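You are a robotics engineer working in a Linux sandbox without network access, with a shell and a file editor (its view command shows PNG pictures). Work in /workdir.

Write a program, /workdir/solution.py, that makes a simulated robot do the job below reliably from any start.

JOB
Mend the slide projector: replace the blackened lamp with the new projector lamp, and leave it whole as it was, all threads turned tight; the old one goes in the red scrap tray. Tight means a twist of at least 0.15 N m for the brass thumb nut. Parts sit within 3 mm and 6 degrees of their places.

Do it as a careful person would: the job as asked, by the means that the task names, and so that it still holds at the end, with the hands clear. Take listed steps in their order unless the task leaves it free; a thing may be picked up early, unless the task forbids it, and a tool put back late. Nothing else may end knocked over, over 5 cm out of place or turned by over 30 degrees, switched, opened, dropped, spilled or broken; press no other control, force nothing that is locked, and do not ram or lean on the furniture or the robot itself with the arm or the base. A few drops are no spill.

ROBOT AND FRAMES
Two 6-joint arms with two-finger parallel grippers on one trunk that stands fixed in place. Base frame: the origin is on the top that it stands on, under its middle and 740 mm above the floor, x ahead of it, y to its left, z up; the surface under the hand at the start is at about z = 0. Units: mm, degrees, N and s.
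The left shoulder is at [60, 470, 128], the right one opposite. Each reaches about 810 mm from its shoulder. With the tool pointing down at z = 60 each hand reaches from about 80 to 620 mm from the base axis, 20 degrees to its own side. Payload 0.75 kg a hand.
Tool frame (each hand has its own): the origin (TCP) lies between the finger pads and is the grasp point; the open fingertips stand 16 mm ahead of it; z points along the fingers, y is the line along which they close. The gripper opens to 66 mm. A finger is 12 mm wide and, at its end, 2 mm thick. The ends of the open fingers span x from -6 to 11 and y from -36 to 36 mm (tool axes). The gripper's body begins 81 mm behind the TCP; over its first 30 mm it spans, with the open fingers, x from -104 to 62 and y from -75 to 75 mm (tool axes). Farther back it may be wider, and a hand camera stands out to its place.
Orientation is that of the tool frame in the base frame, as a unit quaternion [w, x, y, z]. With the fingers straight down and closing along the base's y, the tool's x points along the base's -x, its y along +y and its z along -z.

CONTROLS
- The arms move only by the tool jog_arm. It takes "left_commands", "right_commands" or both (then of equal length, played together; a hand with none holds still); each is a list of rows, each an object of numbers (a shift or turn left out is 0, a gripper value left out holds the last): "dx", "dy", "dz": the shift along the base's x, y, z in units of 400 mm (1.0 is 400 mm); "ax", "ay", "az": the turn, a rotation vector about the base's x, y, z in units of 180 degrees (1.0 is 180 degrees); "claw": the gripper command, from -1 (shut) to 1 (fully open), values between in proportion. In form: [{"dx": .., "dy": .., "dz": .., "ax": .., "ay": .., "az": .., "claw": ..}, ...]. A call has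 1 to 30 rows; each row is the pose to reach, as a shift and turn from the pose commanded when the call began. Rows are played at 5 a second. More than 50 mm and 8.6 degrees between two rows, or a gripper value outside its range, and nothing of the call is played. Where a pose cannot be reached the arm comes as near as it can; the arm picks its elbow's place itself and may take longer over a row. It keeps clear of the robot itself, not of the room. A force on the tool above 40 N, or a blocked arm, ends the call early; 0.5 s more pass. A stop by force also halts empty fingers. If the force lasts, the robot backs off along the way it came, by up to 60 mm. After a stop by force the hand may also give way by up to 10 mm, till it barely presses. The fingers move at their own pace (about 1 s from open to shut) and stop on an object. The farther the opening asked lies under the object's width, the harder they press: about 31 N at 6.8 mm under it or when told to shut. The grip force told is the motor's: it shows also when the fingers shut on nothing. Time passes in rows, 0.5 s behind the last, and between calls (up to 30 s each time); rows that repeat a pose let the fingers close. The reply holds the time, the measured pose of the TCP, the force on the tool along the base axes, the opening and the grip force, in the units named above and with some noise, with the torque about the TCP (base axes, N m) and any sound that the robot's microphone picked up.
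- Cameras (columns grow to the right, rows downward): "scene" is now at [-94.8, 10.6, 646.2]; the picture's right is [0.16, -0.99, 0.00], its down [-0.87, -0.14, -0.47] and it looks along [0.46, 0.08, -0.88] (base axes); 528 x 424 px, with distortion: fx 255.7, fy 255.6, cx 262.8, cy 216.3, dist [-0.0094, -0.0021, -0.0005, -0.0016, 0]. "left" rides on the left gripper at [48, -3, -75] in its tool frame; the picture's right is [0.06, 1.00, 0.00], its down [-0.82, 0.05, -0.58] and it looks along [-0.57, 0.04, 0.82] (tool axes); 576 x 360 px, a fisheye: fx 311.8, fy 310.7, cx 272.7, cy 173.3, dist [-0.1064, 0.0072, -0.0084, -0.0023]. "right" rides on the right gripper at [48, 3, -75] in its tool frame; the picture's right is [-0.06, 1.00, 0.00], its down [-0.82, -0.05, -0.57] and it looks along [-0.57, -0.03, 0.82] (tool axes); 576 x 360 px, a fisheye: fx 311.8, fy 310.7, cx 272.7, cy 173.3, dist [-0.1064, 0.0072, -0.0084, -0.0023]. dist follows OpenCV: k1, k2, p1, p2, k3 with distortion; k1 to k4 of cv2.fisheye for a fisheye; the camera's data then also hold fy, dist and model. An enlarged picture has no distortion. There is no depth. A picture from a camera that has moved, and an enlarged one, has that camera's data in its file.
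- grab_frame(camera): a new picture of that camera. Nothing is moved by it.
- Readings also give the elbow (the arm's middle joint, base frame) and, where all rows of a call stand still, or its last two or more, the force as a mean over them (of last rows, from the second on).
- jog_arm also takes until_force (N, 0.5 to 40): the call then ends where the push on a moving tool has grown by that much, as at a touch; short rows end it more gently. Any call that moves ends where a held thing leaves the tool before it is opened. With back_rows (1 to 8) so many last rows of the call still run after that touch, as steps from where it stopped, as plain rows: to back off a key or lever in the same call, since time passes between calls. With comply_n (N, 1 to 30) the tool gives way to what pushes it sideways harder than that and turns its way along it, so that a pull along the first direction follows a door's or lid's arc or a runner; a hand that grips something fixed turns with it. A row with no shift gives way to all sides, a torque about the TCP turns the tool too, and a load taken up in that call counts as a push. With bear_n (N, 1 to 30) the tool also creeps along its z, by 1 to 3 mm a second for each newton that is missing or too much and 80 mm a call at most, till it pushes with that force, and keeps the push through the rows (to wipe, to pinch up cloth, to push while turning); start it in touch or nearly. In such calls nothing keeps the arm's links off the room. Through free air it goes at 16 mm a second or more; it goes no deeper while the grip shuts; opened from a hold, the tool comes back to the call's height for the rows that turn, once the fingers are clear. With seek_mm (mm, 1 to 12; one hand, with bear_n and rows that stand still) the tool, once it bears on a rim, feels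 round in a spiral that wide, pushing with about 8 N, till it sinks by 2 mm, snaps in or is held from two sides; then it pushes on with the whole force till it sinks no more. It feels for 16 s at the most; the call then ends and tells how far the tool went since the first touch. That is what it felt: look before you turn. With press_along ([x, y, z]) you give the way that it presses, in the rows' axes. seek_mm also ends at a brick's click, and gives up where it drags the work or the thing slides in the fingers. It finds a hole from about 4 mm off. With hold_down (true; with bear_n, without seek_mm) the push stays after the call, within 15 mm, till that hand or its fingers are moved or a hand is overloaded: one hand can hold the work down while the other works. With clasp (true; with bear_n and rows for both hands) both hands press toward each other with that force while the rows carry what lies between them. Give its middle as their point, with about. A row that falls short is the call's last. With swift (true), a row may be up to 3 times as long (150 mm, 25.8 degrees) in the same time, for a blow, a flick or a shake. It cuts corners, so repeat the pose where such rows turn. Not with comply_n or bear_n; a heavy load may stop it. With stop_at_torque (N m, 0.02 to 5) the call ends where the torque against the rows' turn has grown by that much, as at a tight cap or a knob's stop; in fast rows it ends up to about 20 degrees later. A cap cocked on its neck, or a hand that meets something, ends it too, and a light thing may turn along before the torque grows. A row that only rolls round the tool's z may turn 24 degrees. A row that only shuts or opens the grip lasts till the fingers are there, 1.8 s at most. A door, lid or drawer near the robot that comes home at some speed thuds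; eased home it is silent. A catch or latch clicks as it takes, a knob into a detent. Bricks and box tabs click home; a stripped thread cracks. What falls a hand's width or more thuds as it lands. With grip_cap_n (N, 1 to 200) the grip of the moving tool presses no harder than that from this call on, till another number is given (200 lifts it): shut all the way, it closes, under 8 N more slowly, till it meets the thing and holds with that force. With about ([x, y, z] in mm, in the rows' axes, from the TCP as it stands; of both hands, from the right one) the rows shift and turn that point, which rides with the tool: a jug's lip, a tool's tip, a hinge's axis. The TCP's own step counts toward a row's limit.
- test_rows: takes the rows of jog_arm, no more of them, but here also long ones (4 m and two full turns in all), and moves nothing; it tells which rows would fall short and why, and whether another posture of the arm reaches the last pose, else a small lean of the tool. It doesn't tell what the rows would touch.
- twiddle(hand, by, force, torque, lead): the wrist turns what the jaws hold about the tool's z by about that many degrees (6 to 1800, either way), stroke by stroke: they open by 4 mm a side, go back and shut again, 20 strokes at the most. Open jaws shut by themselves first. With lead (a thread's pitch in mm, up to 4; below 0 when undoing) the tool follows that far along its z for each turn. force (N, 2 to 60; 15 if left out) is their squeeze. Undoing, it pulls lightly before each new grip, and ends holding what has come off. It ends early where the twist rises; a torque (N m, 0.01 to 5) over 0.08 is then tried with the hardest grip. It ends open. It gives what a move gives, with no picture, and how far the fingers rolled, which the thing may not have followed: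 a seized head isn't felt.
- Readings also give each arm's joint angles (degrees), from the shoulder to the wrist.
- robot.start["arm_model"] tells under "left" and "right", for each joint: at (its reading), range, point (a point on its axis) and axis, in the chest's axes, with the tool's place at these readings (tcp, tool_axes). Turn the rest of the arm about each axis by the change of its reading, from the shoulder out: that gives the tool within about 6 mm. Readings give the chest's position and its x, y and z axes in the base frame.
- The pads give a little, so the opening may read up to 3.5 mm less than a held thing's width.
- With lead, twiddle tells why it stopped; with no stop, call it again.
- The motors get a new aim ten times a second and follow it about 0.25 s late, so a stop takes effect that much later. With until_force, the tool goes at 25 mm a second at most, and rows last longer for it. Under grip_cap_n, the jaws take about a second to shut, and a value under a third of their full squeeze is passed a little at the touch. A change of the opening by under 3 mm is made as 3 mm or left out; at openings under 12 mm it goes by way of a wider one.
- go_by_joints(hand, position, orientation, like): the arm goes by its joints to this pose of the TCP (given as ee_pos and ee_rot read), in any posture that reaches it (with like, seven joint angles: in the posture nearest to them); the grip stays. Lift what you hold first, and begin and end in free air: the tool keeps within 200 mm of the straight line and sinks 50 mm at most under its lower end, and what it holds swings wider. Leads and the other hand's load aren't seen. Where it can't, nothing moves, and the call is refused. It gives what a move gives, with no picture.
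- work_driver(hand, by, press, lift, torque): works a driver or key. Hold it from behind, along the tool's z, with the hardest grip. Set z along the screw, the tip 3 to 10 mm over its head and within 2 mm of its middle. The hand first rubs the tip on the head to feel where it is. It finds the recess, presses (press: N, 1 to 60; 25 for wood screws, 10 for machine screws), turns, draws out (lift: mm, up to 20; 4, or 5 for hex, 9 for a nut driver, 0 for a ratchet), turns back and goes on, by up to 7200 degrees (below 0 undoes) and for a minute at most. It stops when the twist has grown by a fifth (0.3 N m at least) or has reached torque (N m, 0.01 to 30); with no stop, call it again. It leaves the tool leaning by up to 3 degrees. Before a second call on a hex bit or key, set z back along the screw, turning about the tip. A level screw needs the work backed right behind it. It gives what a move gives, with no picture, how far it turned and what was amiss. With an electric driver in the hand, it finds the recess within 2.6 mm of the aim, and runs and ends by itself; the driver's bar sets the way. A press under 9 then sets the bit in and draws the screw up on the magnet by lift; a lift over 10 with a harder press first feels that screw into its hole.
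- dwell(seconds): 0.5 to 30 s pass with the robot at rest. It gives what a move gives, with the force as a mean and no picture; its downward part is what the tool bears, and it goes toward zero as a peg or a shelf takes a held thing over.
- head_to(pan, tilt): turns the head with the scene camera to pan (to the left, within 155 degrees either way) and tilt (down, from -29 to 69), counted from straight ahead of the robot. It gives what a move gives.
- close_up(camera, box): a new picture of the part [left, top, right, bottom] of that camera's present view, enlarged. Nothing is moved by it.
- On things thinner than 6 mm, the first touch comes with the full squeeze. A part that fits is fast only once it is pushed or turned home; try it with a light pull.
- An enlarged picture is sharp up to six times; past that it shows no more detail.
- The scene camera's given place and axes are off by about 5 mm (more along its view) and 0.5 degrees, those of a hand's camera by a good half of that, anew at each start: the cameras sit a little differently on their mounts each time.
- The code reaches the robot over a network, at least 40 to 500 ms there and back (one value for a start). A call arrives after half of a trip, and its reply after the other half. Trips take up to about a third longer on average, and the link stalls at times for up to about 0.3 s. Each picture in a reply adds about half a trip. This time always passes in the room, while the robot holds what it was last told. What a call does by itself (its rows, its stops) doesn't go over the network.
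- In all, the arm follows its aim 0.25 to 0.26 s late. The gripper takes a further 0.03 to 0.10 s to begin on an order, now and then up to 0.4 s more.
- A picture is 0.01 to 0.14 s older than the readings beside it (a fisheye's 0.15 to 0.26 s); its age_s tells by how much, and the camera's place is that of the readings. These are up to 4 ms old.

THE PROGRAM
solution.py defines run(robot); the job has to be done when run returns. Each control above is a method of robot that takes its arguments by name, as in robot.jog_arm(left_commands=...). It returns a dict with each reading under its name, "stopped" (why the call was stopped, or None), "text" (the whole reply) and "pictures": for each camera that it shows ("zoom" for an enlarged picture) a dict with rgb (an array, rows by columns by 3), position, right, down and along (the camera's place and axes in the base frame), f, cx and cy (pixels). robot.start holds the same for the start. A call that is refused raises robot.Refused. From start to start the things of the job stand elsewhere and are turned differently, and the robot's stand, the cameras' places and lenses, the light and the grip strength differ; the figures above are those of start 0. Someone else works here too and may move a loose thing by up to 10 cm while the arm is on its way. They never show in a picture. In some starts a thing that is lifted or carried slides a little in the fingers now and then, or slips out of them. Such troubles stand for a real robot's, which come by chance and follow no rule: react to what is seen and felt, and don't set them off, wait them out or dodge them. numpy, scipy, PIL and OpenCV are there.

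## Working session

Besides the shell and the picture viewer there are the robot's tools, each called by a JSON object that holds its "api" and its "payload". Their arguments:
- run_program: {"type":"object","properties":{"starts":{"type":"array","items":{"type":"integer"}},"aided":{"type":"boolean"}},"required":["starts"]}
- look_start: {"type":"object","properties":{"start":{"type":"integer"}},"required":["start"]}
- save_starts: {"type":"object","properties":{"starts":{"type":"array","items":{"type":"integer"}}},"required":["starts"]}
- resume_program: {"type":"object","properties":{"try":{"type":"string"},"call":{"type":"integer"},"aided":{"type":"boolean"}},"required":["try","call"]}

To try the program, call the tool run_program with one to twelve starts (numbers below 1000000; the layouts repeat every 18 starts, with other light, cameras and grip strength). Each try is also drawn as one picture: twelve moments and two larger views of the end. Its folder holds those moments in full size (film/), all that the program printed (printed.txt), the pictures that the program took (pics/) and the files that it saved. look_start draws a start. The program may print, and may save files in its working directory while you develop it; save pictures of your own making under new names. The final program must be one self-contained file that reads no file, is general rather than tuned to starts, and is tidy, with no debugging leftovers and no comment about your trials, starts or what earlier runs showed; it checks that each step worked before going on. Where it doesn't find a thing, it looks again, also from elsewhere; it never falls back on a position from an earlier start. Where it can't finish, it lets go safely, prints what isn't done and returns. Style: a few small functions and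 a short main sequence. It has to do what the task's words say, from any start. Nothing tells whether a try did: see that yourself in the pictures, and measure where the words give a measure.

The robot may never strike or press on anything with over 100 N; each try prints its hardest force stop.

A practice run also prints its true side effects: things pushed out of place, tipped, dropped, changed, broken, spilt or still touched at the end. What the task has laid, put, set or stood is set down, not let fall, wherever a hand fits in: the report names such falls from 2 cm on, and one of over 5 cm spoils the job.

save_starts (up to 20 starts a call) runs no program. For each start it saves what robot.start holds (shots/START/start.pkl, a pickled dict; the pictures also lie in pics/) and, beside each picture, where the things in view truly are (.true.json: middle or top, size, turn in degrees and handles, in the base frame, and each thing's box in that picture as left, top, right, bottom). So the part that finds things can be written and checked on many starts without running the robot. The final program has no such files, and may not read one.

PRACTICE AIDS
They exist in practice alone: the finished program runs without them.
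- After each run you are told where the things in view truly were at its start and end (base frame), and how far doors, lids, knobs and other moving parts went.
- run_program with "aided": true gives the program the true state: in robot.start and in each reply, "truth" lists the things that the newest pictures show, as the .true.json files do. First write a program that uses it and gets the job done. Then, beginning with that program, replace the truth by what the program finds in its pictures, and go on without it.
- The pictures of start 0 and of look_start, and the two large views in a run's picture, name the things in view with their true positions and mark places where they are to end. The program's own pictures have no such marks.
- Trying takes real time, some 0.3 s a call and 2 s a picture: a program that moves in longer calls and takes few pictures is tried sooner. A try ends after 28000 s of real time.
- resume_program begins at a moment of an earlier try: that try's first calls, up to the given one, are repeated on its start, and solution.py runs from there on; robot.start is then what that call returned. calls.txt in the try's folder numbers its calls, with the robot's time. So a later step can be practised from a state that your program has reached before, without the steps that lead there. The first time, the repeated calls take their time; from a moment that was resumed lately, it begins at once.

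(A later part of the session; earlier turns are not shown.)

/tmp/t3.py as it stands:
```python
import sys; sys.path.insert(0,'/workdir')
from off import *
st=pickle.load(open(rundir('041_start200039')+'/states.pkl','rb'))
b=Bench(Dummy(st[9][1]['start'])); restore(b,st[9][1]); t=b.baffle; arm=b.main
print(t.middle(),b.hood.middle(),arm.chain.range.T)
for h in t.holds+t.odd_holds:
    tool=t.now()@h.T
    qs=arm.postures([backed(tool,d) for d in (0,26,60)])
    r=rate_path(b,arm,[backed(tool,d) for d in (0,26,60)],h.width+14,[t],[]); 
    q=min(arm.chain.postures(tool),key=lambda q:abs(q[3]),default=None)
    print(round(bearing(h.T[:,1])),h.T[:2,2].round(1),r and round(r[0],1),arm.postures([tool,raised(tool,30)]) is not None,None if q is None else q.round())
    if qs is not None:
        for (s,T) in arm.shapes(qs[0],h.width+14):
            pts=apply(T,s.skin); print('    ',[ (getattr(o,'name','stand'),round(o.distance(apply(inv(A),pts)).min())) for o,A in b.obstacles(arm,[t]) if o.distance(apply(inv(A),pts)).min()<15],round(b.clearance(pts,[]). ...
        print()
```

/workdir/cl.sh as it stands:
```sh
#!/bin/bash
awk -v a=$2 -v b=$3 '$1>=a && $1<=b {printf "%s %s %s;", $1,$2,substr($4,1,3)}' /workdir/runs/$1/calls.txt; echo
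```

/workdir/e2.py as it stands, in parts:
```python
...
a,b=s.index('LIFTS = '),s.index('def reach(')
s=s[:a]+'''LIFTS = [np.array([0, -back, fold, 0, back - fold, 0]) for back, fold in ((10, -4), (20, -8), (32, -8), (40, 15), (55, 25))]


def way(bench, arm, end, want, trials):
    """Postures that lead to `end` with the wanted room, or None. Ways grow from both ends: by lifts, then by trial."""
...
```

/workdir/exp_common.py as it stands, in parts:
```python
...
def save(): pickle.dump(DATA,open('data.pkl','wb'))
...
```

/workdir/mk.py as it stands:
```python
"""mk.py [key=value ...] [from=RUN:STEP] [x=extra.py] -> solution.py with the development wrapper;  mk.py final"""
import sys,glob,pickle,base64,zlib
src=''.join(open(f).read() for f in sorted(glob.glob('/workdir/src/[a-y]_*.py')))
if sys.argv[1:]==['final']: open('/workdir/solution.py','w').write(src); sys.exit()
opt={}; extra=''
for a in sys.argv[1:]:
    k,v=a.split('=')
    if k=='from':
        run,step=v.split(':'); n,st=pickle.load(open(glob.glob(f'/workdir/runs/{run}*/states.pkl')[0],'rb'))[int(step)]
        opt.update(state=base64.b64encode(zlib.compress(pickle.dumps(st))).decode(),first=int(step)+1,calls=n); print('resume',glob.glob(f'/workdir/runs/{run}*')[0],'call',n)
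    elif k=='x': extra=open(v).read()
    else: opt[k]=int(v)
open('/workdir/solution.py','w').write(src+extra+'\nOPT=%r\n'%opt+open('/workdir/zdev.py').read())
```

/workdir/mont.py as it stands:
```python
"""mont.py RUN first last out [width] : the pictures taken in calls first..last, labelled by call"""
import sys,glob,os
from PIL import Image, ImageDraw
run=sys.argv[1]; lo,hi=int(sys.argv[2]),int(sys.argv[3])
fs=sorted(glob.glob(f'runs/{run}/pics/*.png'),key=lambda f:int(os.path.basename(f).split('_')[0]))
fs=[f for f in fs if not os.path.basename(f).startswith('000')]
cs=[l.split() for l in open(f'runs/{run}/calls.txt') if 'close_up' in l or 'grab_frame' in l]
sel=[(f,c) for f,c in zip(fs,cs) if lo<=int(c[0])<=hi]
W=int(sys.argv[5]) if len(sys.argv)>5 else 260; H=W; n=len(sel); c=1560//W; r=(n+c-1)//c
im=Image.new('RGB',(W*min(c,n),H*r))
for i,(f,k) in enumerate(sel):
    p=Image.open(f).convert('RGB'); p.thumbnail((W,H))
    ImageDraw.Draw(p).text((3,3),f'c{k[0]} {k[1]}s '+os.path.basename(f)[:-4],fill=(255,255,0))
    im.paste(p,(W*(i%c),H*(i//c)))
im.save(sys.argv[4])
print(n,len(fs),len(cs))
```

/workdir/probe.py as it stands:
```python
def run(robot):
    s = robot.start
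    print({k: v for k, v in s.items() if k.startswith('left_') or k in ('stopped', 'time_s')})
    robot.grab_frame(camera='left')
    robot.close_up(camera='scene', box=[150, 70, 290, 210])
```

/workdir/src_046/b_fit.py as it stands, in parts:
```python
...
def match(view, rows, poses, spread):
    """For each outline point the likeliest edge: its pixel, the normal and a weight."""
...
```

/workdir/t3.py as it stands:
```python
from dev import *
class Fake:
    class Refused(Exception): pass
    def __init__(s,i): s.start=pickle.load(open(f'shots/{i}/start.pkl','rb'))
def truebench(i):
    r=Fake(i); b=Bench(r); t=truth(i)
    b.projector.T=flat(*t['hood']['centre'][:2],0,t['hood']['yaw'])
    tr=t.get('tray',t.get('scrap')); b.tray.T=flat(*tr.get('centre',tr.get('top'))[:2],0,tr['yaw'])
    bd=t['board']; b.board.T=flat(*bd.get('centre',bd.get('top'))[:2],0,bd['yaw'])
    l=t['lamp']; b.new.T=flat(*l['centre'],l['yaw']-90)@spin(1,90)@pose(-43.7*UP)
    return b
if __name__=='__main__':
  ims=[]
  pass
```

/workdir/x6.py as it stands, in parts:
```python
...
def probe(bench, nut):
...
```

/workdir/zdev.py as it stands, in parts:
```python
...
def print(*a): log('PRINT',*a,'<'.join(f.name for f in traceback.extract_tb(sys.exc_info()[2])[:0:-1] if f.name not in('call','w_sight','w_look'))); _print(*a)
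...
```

View /workdir/pics/a.png

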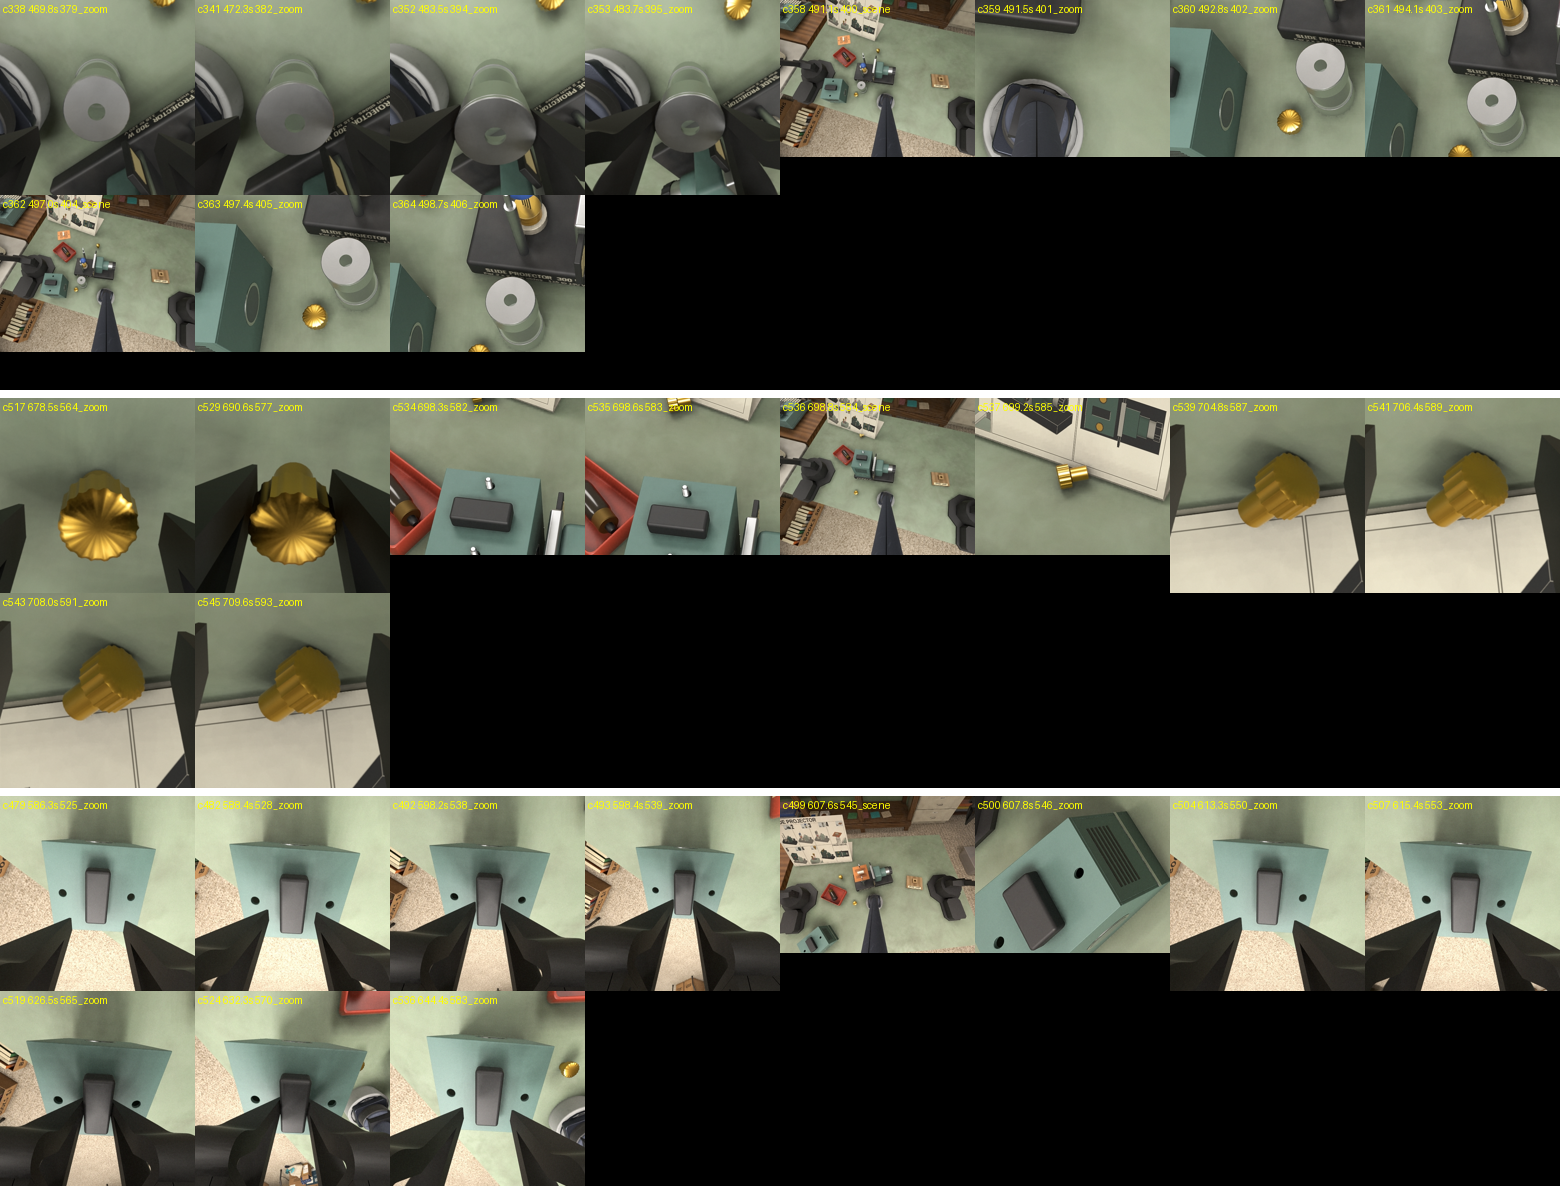

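```bash
cd /workdir
cat xdrop.py mkdrop.sh; ls old; diff <(cat src_042/*.py) <(cat src/*.py) | head -120; python3 - <<'E'
import glob,re,collections
C=collections.defaultdict(list)
for f in glob.glob('/workdir/runs/04[126]*/log.txt')+glob.glob('/workdir/runs/038*/log.txt'):
    L=open(f).read().split('\n')
    for i,l in enumerate(L):
        m=re.match(r'   -> (.*?) \[.*inhand',l)
        if m and L[i-1].startswith('  FIT'):
            p=L[i-1].split(); 
            if len(p)>3 and not (i+1<len(L) and L[i+1].startswith('   ->') and 0): C[m.group(1)].append((float(p[3]),p[2],f.split('/')[-2],p[0]))
for k,v in C.items():
    v.sort(); print(k,len(v),[(a,b[:22],c[:3]+c[9:],d) for a,b,c,d in v[:6]])
E
```

```text
RNG = np.random.default_rng(OPT_SEED)
def truth_of(bench, thing):
    r = bench.robot.grab_frame(camera='scene')
    key = {'heat baffle':'baffle','new lamp':'new','old lamp':'blackened','thumb nut':'nut'}.get(thing.name, thing.name)
    return [(x['centre'], x['yaw'], x['tilt']) for x in r['truth'] if key in x['name']]
def drop_now(bench, arm, toward):
    v = unit(toward * (1, 1, 0)) * RNG.uniform(5, 30)
    rows = [dict(dx=v[0] * i / 400, dy=v[1] * i / 400, claw=(arm.width + 8) / 33 - 1 if i > 1 else -1) for i in (1, 2, 3)]
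    thing = arm.release(None); at = thing.middle()
    r = bench.robot.jog_arm(**{arm.side + '_commands': rows})
    arm.take_in(r); arm.aim = moved(arm.aim, np.r_[3 * v, 0, 0, 0])
    arm.jaws(0)
    log('DROP', thing.name, at.round(), 'v', v.round(), [l for l in r['text'].split('\n') if 'heard' in l])
    thing.T = moved(thing.T, np.r_[3 * v, 0, 0, 0])
    lose(thing)
def drop_test(bench, thing, state):
    arm = bench.main
    rest(bench, bench.other(arm))
    if state:
        log('TRUTH', thing.name, truth_of(bench, thing), 'believed', thing.middle().round(), thing.now()[:3, 2].round(2))
    fetch(bench, thing)
    if not state:
        state.append(1)
        q = arm.posture(seat_pose(bench, thing, 0 if thing.period else bearing(thing.holds[0].T[:, 1]) - bearing(thing.T[1]), CLEAR - thing.seat[2, 3]))
        for f in RNG.uniform(0.25, 0.75, 30):
            mid = arm.q + (q - arm.q) * f + LIFTS[0]
            if bench.room(arm, mid) > 10: break
        swing(bench, arm, mid)
        drop_now(bench, arm, bench.projector.now()[:3, 3] - thing.middle())
    if thing is bench.new:
        put_on(bench, thing)
    else:
        park(bench, arm)
    log('TESTOK', thing.name)
def guarded(bench, thing):
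    if not attempt(bench, drop_test, (thing, []), 3):
        with suppress(Exception): draw_back(bench)
        log('TESTFAIL', thing.name, truth_of(bench, thing)); thing.lost = False
        give_up(bench)
_so = steps_of
def steps_of(b): return _so(b)[:7] + [('p', guarded, (eval('b.' + n),)) for n in OPT_THINGS.split()]
#!/bin/bash
# mkdrop.sh RUN_start seed "things"
(echo; echo "OPT_SEED=$2; OPT_THINGS='$3'"; cat xdrop.py) > /tmp/xd.py; python3 mk.py raw=1 tries=1 from=$1:6 x=/tmp/xd.py
ba0.pkl
ba0.py
ba1.py
ba2.pkl
ba2.py
ba3.py
ba3b.py
ba4.py
ba5.py
ba6.py
c1.py
e1.py
e10.py
e2.py
e3.py
e4.py
e5.py
e6.py
e7.py
e8.py
e9.py
err0.py
err1.py
exp_common.py
m0.py
m1.py
m2.py
m3.py
src
src2
591a592,597
>     def settled(self, T):
>         """How it comes to lie if it is let go on the table in that pose."""
>         rest = min(self.rests, key=lambda r: abs(r[2, 2] - T[2, 2]))
>         axis = 0 if rest[2, 2] > 0.5 else 2
>         return T if T[2, 2] > 0.95 else self.resting(apply(T, self.centre), bearing(T[:, axis]), rest)
> 
624a631,636
> def under_edge(half, yaws):
>     """Slanting holds on an upturned plate, with a finger under the edge that is `half` from its middle."""
>     return [Hold(spin(2, yaw) @ pose((20 - half, 0, 3)) @ spin(1, 50) @ spin(2, flip) @ pose(-TIPS), 11)
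>             for yaw in yaws for flip in (90, -90)]
> 
> 
666,667c678,681
<     pieces = [box((-41, 41), (-47, 47), (0, 1.5), tint='copper'), box((-18, 18), (-6, 6), (0, 17), 2)] + slots
<     return Thing('heat baffle', pieces, 'copper', 180, seat=flat(0, 0, 139), mouths=(35.4, 23), squeeze=200,
---
>     holes = [Mark(ring(3.7, 0, (0, y)), -UP) for y in (-38, 38)]
>     pieces = [box((-41, 41), (-47, 47), (0, 1.5), tint='copper'), box((-18, 18), (-6, 6), (0, 17), 2)]
>     return Thing('heat baffle', pieces + slots + holes, 'copper', 180, (np.eye(4), tipped(180, 17)),
>                  seat=flat(0, 0, 139), mouths=(35.4, 23), squeeze=200,
668a683
>                  side_holds=under_edge(41, (0, 180)) + under_edge(47, (90, 270)),
1210c1225,1226
<         large = [(t, t.T) for t in (self.projector, self.hood) if t is not thing and t.on is None and t.T is not None]
---
>         large = [self.projector, self.hood] + [self.board, self.tray] * (thing.period > 0)
>         shapes = [(t, t.T) for t in large if t is not thing and t.on is None and t.T is not None]
1212c1228
<         return within and self.clearance(point[None], large)[0] > 5
---
>         return within and self.clearance(np.array([[*point[:2], 4]]), shapes)[0] > 5
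1219c1235
<         found, close, at = [], None, None
---
>         found, close, at, best = [], None, None, 0
1222d1237
<             best = max([f[0] for f in found], default=0)
1224,1226c1239,1242
<             if best > 0.85 or best > 0.7 and norm(thing.middle() - at) > 25:
<                 break
<             if close is None or norm(thing.middle() - at) > 25:
---
>             elsewhere = close is None or norm(thing.middle() - at) > 25
>             if best > 0.7 and elsewhere or best > 0.85 and len(thing.rests) == 1:
>                 continue
>             if elsewhere:
1229,1231c1245,1249
<             found.append((self.look(eye, thing, 8., close) * likely(thing.middle()), thing.T))
<         share, T = max(found, key=lambda f: f[0], default=(0, None))
<         if share < SURE:
---
>             share = self.look(eye, thing, 8., close)
>             if share > SURE and likely(thing.middle()):
>                 length = len(outline(close, [(thing.pieces, inv(close.T) @ thing.T)], [0], 5))
>                 found, best = found + [((share - 0.5) * length, thing.T)], max(best, share)
>         if not found:
1233a1252
>         _, T = max(found, key=lambda f: f[0])
1543,1544c1562,1563
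< def grip(bench, arm, thing, holds_for, lift):
<     """Come up to a thing, looking at it on the way, and close the jaws on it."""
---
> def approach(bench, arm, thing, holds_for, lift):
>     """Come up to a thing, looking at it on the way. Returns the hold to take it by."""
1557c1576,1577
<             break
---
>             arm.settle(backed(thing.now() @ hold.T, 26), 1.)
>             return hold
1560,1561c1580,1597
<     else:
<         raise Trouble('the %s does not keep still' % thing.name)
---
>     raise Trouble('the %s does not keep still' % thing.name)
> 
> 
> def scoop(arm, plate, hold):
>     """Slide a finger under a plate that lies on its handle; in the rising jaws it tips up into line with them."""
>     tool, tips = plate.now() @ hold.T, hold.T @ pose(TIPS)
>     arm.settle(pose(-22 * unit(tool[:3, 2] * (1, 1, 0))) @ tool, 1.)
>     arm.go(tool, 4)
>     arm.jaws(0, grip_cap_n=plate.squeeze)
>     arm.go(raised(tool, 50), 4)
>     arm.grasp(plate, 1.5)
>     plate.T = pose(TIPS) @ inv(moved(tips, np.r_[0, 0, 0.75 - tips[2, 3], 40 * unit(np.cross(UP, tips[:3, 2]))]))
> 
> 
> def grip(bench, arm, thing, holds_for, lift):
>     hold = approach(bench, arm, thing, holds_for, lift)
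>     if thing is bench.baffle and not thing.upright():
>         return scoop(arm, thing, hold)
1563d1598
<     arm.settle(backed(tool, 26), 1.)
1618,1619c1653
<     if not thing.upright():
<         thing.T = thing.resting(thing.middle(), bearing(thing.T[:, 2]), thing.rests[-1])
---
>     thing.T = thing.settled(thing.T)
1633a1668,1672
> def touching(thing, T):
>     """That pose, raised or lowered till the thing touches the level 0."""
>     return raised(T, -apply(T, thing.corners)[:, 2].min())
> 
> 
1636,1637c1675
<     T = spin(1, 90 - lean) @ spin(2, turn - bearing(in_hand[1]))
<     return raised(T, -apply(T, lamp.corners)[:, 2].min())
---
>     return touching(lamp, spin(1, 90 - lean) @ spin(2, turn - bearing(in_hand[1])))
1643a1682,1683
>     if thing is bench.baffle and thing.T[2, 2] > -0.5:
>         return touching(thing, spin(1, 32) @ spin(2, -bearing(thing.T[2])))
1657c1697
<     arm.held, thing.on, thing.T = None, None, place
---
>     arm.held, thing.on, thing.T = None, None, thing.settled(place)
thumb nut 367 [(0.75, 'look<put<park', '046400014', 'FIT20'), (0.76, 'look<lift_out<pick', '041200040', 'FIT84'), (0.76, 'look<lift_out<pick', '046400014', 'FIT94'), (0.76, 'look<lift_out<unscrew', '038200024', 'FIT17'), (0.76, 'look<lift_out<unscrew', '038200030', 'FIT20'), (0.76, 'look<lift_out<unscrew', '042300013', 'FIT17')]
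hood 192 [(0.8, 'look<lift_out<pick', '046400014', 'FIT81'), (0.82, 'look<lift_out<pick', '041200019', 'FIT27'), (0.85, 'look<lift_out<pick', '038200019', 'FIT26'), (0.86, 'look<lift_out<pick', '042300009', 'FIT82'), (0.86, 'look<lift_out<pick', '042300011', 'FIT26'), (0.86, 'look<lift_out<pick', '046400020', 'FIT86')]
heat baffle 188 [(0.83, 'look<lift_out<pick', '046400027', 'FIT75'), (0.88, 'look<lift_out<pick', '046400016', 'FIT34'), (0.89, 'look<lift_out<pick', '041200020', 'FIT38'), (0.89, 'look<lower_in<seat', '038200023', 'FIT73'), (0.89, 'look<lower_in<seat', '038200029', 'FIT82'), (0.9, 'look<lift_out<pick', '046400021', 'FIT68')]
chimney 188 [(0.75, 'look<lift_out<pick', '042300022', 'FIT88'), (0.75, 'look<lower_in<seat', '042300013', 'FIT69'), (0.75, 'look<put<park', '038200022', 'FIT39'), (0.75, 'look<put<park', '046400026', 'FIT37'), (0.76, 'look<lift_out<pick', '038200019', 'FIT36'), (0.76, 'look<lift_out<pick', '038200022', 'FIT38')]
old lamp 173 [(0.79, 'look<measure<grip', '041200050', 'FIT45'), (0.79, 'look<measure<grip', '042300022', 'FIT49'), (0.8, 'look<measure<grip', '042300022', 'FIT46'), (0.81, 'look<hand_over<throw_o', '042300022', 'FIT50'), (0.81, 'look<hand_over<throw_o', '046400030', 'FIT48'), (0.81, 'look<measure<grip', '038200032', 'FIT48')]
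new lamp 344 [(0.61, 'look<look<hand_over', '041200040', 'FIT54'), (0.68, 'look<look<lower_in', '046400020', 'FIT64'), (0.7, 'look<look<hand_over', '042300017', 'FIT59'), (0.72, 'look<look<hand_over', '046400020', 'FIT62'), (0.72, 'look<look<hand_over', '046400025', 'FIT62'), (0.73, 'look<look<measure', '046400020', 'FIT60')]
```

```bash
cd /workdir && diff final_048.py runs/045_start300010/solution.py | grep -v '^---' | cut -c1-170 | awk '/RNG = /{exit} {print}' | head -70; grep "DROP\|TRUTH\|TEST\|PRINT" runs/044_start300009/log.txt runs/045_start300010/log.txt -h | cut -c1-220; cat fake.py | head -60
```

```text
632c632
<     """Slanting holds on an upturned plate, with a finger under the edge that is `half` from its middle."""
>     """Slanting holds on a plate that lies upside down, with one finger under the edge that is `half` from its middle."""
669,670c669,671
<     tilts = (0, -12, 12, -22, 22, -32, 32)
<     return Thing('hood', pieces, 'teal', 180, seat=flat(0, 0, 34), mouths=(107, 15), squeeze=200, weight=1.,
>     tilts, steep = (0, -12, 12, -22, 22, -32, 32), (-40, 40, -52, 52, -65, 65)
>     return Thing('hood', pieces, 'teal', 180, (np.eye(4), tipped(90, 47), tipped(90, 53) @ spin(2, 90)),
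>                  seat=flat(0, 0, 34), mouths=(107, 15), squeeze=200, weight=1.,
672c673
<                  odd_holds=from_above(129, 24, (0, 180), (-40, 40)) + from_above(129, 56, (90, 270), (-40, 40)))
>                  odd_holds=from_above(129, 24, (0, 180), steep) + from_above(129, 56, (90, 270), steep))
681,682c682
<                  seat=flat(0, 0, 139), mouths=(35.4, 23), squeeze=200,
<                  holds=from_above(2.7, 12, (0, 180), (0, -12, 12)),
>                  seat=flat(0, 0, 139), mouths=(35.4, 23), squeeze=200, holds=from_above(2.7, 12, (0, 180), (0, -12, 12)),
1253c1253
<         if thing.period == 180 and was[1] is not None and was[0] is None and T[:3, 0] @ was[1][:3, 0] < 0:
>         if thing.period == 180 and was[1] is not None and was[0] is None and np.sum(T[:3, :2] * was[1][:3, :2]) < 0:
2138a2139,2310
> 
> OPT_SEED=2; OPT_THINGS='hood hood'
> 
DROP hood [-33. 188. 277.] v [ 15. -10.  -0.] ['heard: thud']
PRINT Trouble: the hood is not where it should be lose<drop_now<drop_test
TRUTH hood [([-41.0, 289.0, 47.0], -88.0, 90)] believed [-45. 292.  48.] [-0.04  1.    0.  ]
PRINT Trouble: the hood does not get into the hand fetch<drop_test
TRUTH hood [([-41.0, 289.0, 47.0], -88.0, 90)] believed [-41. 290.  51.] [-0.03  1.   -0.01]
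PRINT Trouble: the hood does not get into the hand fetch<drop_test
TRUTH hood [([-41.0, 289.0, 47.0], -88.0, 90)] believed [-42. 290.  51.] [-0.04  1.   -0.01]
PRINT Trouble: the hood does not get into the hand fetch<drop_test
TESTFAIL hood [([-41.0, 289.0, 47.0], -88.0, 90)]
PRINT Trouble: the hood does not get into the hand fetch<drop_test
PRINT Trouble: the hood does not get into the hand fetch<drop_test
PRINT Trouble: the hood does not get into the hand fetch<drop_test
PRINT Trouble: the hood does not get into the hand fetch<drop_test
TESTFAIL hood [([-41.0, 289.0, 47.0], -88.0, 90)]
PRINT Trouble: the hood does not get into the hand fetch<drop_test
PRINT Trouble: the hood does not get into the hand fetch<drop_test
PRINT Trouble: the hood does not get into the hand fetch<drop_test
PRINT Trouble: the hood does not get into the hand fetch<drop_test
TESTFAIL hood [([-41.0, 289.0, 47.0], -88.0, 90)]
PRINT Done. 
DROP hood [ -6. 201. 256.] v [ 7. -7. -0.] ['heard: thud']
PRINT Trouble: the hood is not where it should be lose<drop_now<drop_test
PRINT Trouble: the hood is not to be found find<find_again<recover
TRUTH hood [([-213.0, 147.0, 50.0], 75.0, 90)] believed [-93.  19.  46.] [ 0.36  0.93 -0.01]
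PRINT Trouble: the hood is not to be found find<check<look_over<pick_up<fetch<drop_test
TESTFAIL hood [([-213.0, 147.0, 50.0], 75.0, 90)]
PRINT Trouble: the hood is not to be found find<check<look_over<pick_up<fetch<drop_test
PRINT Trouble: the hood is not to be found find<check<look_over<pick_up<fetch<drop_test
PRINT Trouble: the hood is not to be found find<check<look_over<pick_up<fetch<drop_test
TESTFAIL hood [([-213.0, 147.0, 50.0], 75.0, 90)]
PRINT Done. 
"""Kinematic dry run of the planner on the saved layouts."""
from t3 import *
import dev,traceback
class Kin(Fake):
    def __init__(s,i):
        super().__init__(i); s.n=0; s.b=None
        s.ch={k:Chain(s.start,k) for k in('left','right')}
        s.q={k:np.array(s.start[k+'_joint angles'])[s.ch[k].real]*s.ch[k].sense for k in s.ch}
        s.aim={k:s.ch[k].tool(s.q[k]) for k in s.ch}; s.w={k:66. for k in s.ch}; s.swings=0
    def reply(s):
        r={'stopped':None,'text':'snap'}; s.n+=1
        for k,c in s.ch.items():
            T=c.tool(s.q[k]); x,y,z,w=Rotation.from_matrix(T[:3,:3]).as_quat()
            r.update({k+'_ee_pos':T[:3,3],k+'_ee_rot':[w,x,y,z],k+'_force':[0,0,0],k+'_ft_torque':[0,0,0],k+'_gripper_width':s.w[k],k+'_joint angles':np.insert(s.q[k]*c.sense,2,0)})
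        return r
    def jog_arm(s,**kw):
        k='left' if 'left_commands' in kw else 'right'; rows=kw[k+'_commands']; A=s.aim[k]; prev=np.zeros(6)
        assert 1<=len(rows)<=30
        for r in rows:
            v=np.array([r['dx']*400,r['dy']*400,r['dz']*400,r['ax']*180,r['ay']*180,r['az']*180])
            assert norm((v-prev)[:3])<50; prev=v
            s.aim[k]=moved(A,v); s.q[k]=s.ch[k].near(s.aim[k],s.q[k]);  s.q[k]=s.ch[k].near(s.aim[k],s.q[k])
            if 'claw' in r: s.w[k]=max((r['claw']+1)*33,s.want if r['claw']==-1 else 0)
        return s.reply()
    def go_by_joints(s,hand,position,orientation,like):
        s.q[hand]=np.array(like)[s.ch[hand].real]*s.ch[hand].sense; s.aim[hand]=s.ch[hand].tool(s.q[hand]); s.swings+=1; return s.reply()
G=dev.__dict__
og=Arm.grasp
def grasp(a,t,w): a.robot.want=w; return og(a,t,w)
Arm.grasp=grasp
Arm.adapt=lambda a:None
of=Arm.feel
Arm.feel=lambda a,goal,way,give,beyond=0,step=0:(a.go(goal),0)[1]
Bench.look=lambda *a,**k:1.
Bench.sight=lambda *a,**k:None
Bench.sight_fingers=lambda *a,**k:None
Bench.spot=lambda *a,**k:True
Head.wide=lambda h:h.lens
G['tighten']=lambda *a:1
osn=spin_nut
def sn(arm,nut,by,**k): osn(arm,nut,by,**k); return True
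G['spin_nut']=sn
oc=choose; LOG=[]
def choose_(options,rate,what,*a):
    n=[0]; best=[-99]
    def r(o):
        n[0]+=1; x=rate(o)
        if x: best[0]=max(best[0],x[0])
        return x
    try: return oc(options,r,what,*a)
    finally:
        if -99<best[0]<0 and n[0]>8: LOG.append(f'{what[:24]}:{n[0]}/{best[0]:.0f}')
G['choose']=choose_
ow=way
def way_(b,a,e,want,trials):
    t=time.time(); r=ow(b,a,e,want,trials)
    if r and want<7: LOG.append(f'way{want}/{len(r)}/{time.time()-t:.0f}s')
    return r
G['way']=way_
def dry(i,draw=False):
```

```bash
cd /workdir && python3 - <<'E'
from PIL import Image, ImageDraw
fs=['049_start500021/pics/394_zoom.png','049_start500021/pics/395_zoom.png','049_start600015/pics/538_zoom.png','049_start600015/pics/539_zoom.png','049_start600015/pics/565_zoom.png','049_start500021/pics/577_zoom.png','049_start500015/pics/353_zoom.png','049_start500015/pics/354_zoom.png']
W=Image.new('RGB',(1520,760))
for i,f in enumerate(fs):
    im=Image.open('runs/'+f).convert('RGB').resize((380,380)); ImageDraw.Draw(im).text((3,3),f,fill=(255,255,0)); W.paste(im,(380*(i%4),380*(i//4)))
W.save('pics/a.png')
E
grep -c . runs/046_start400014/log.txt; grep -h "FIT.*look<look<lift_out" runs/04[16]*/log.txt | awk '{print $4,$7,$8,$9}' | sort | uniq -c | sort -k3 | awk '{print $4,$5}' | cut -d' ' -f1 | sort | uniq -c
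```

```text
762
      4 chimney
      1 hood
      1 new
      8 thumb
```

View /workdir/pics/a.png

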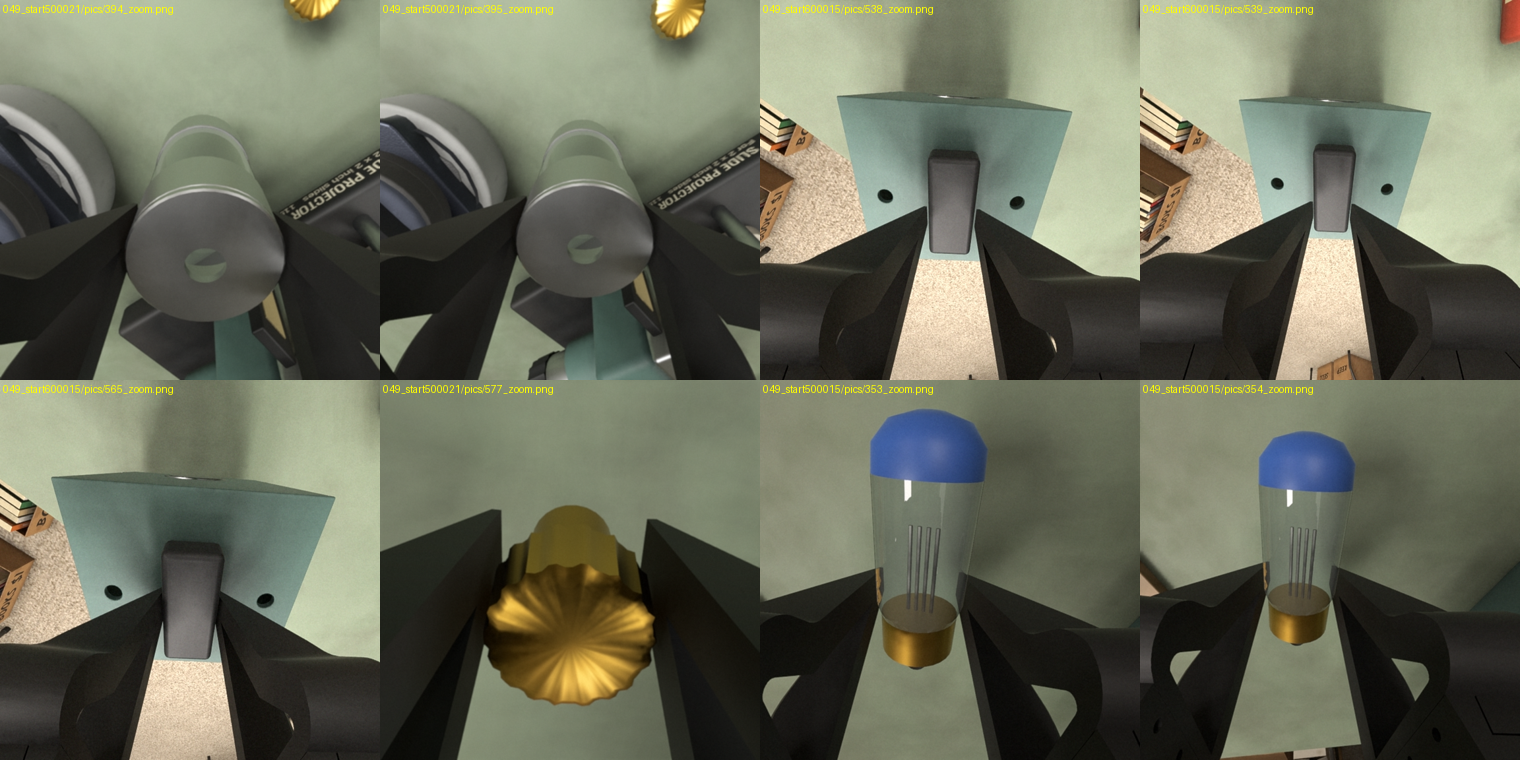

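```bash
cd /workdir && cp -r src src_049 && cat ed.py; python3 - <<'E'
import glob,re,collections,numpy as np
C=collections.defaultdict(list)
for f in glob.glob('/workdir/runs/04[126]*/log.txt')+glob.glob('/workdir/runs/038*/log.txt'):
    L=open(f).read().split('\n')
    for i,l in enumerate(L):
        if l.startswith('  FIT') and 'look<lift_out' in l:
            m=re.search(r'\| (.*?) [0-9.]+ \[([^\]]*)\]',l)
            if m and float(l.split()[3])>0.65: C[m.group(1)].append([float(x) for x in m.group(2).split()])
for k,v in C.items():
    v=np.array(v); print(k,len(v),'dz pct',np.percentile(v[:,2],[1,10,50,90]).round(1),'top',np.sort(v[:,2])[-6:],'swivel',np.sort(np.abs(v[:,4]))[-4:])
E
sed -n 60,100p fake.py
```

```text
def sub(p,*pairs):
    p='/workdir/'+p; s=open(p).read()
    for a,b in pairs:
        assert s.count(a)==1,(p,a,s.count(a))
        s=s.replace(a,b)
    open(p,'w').write(s)
thumb nut 190 dz pct [-3.7 -2.2 -0.8  0.2] top [0.8 0.9 1.9 2.  2.7 8.4] swivel [3.4 4.6 4.9 5.7]
hood 97 dz pct [-2.5 -2.  -0.6  0.1] top [0.4 0.4 0.5 1.  2.7 2.8] swivel [1.3 1.5 1.7 2.1]
heat baffle 93 dz pct [-3.5 -2.3 -0.6  0.2] top [0.4 0.6 0.9 4.8 5.6 8.7] swivel [0.8 0.9 1.  1.6]
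chimney 99 dz pct [-3.5 -1.7 -0.5  0.5] top [ 0.7  0.7  0.8  1.8  1.8 11. ] swivel [0.8 0.8 0.8 0.9]
old lamp 48 dz pct [-6.3 -5.1 -2.9 -1.7] top [-1.8 -1.6 -1.2 -1.  -0.6 -0.3] swivel [0.8 0.9 0.9 3.3]
new lamp 81 dz pct [-2.4 -1.4 -0.2  0.5] top [0.6 0.7 0.7 0.8 2.  5.5] swivel [0.6 0.6 0.7 3.2]
def dry(i,draw=False):
    r=Kin(i); r.want=23.4; tb=truebench(i); b=Bench(r)
    for a in b.arms: a.lag.gains[:]=0
    for t,u in zip(b.things,tb.things): t.T=u.T
    t0=time.time(); LOG.clear(); im=None
    try:
        for what,f,args in steps_of(b):
            r.want=23.4; f(b,*args)
            if f is throw_out or (f is take_off and args[0] is b.chimney): im=plan_picture(b)
        res='ok'
    except Trouble as e: print(''.join(traceback.format_tb(e.__traceback__)[-3:])); res=f'FAIL {what}: {e}'; im=plan_picture(b)
    print(i,b.main.side,res,'calls',r.n,'swings',r.swings,'t',round(time.time()-t0),[l for l in LOG],flush=True)
    return im
def plan_picture(b):
    im=cv2.resize(np.dstack([b.to_wall==0,b.bare>0,b.bare*0]).astype(np.uint8)*100,None,fx=3,fy=3,interpolation=0)
    def dr(s,T,c):
        for lo,hi in s.boxes:
            p=(apply(T,list(product(*zip(lo,hi))))[:,:2]-CORNER)/CELL*3+1
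            cv2.polylines(im,[cv2.convexHull(p[:,::-1].round().astype(np.int32))],True,c,1)
    for s,T in b.reserved: dr(s,T,(90,90,90))
    for s,T in b.stand: dr(s,T,(0,0,255))
    for t in b.known(): dr(t,t.now(),(255,255,0) if t.on is None and t.seat is not None else (255,255,255))
    return im[::-1,::-1][30:-50,40:-40]
if __name__=='__main__':
    ims=[dry(int(i)) for i in sys.argv[2:]]
    sheet(ims,sys.argv[1],5)
```

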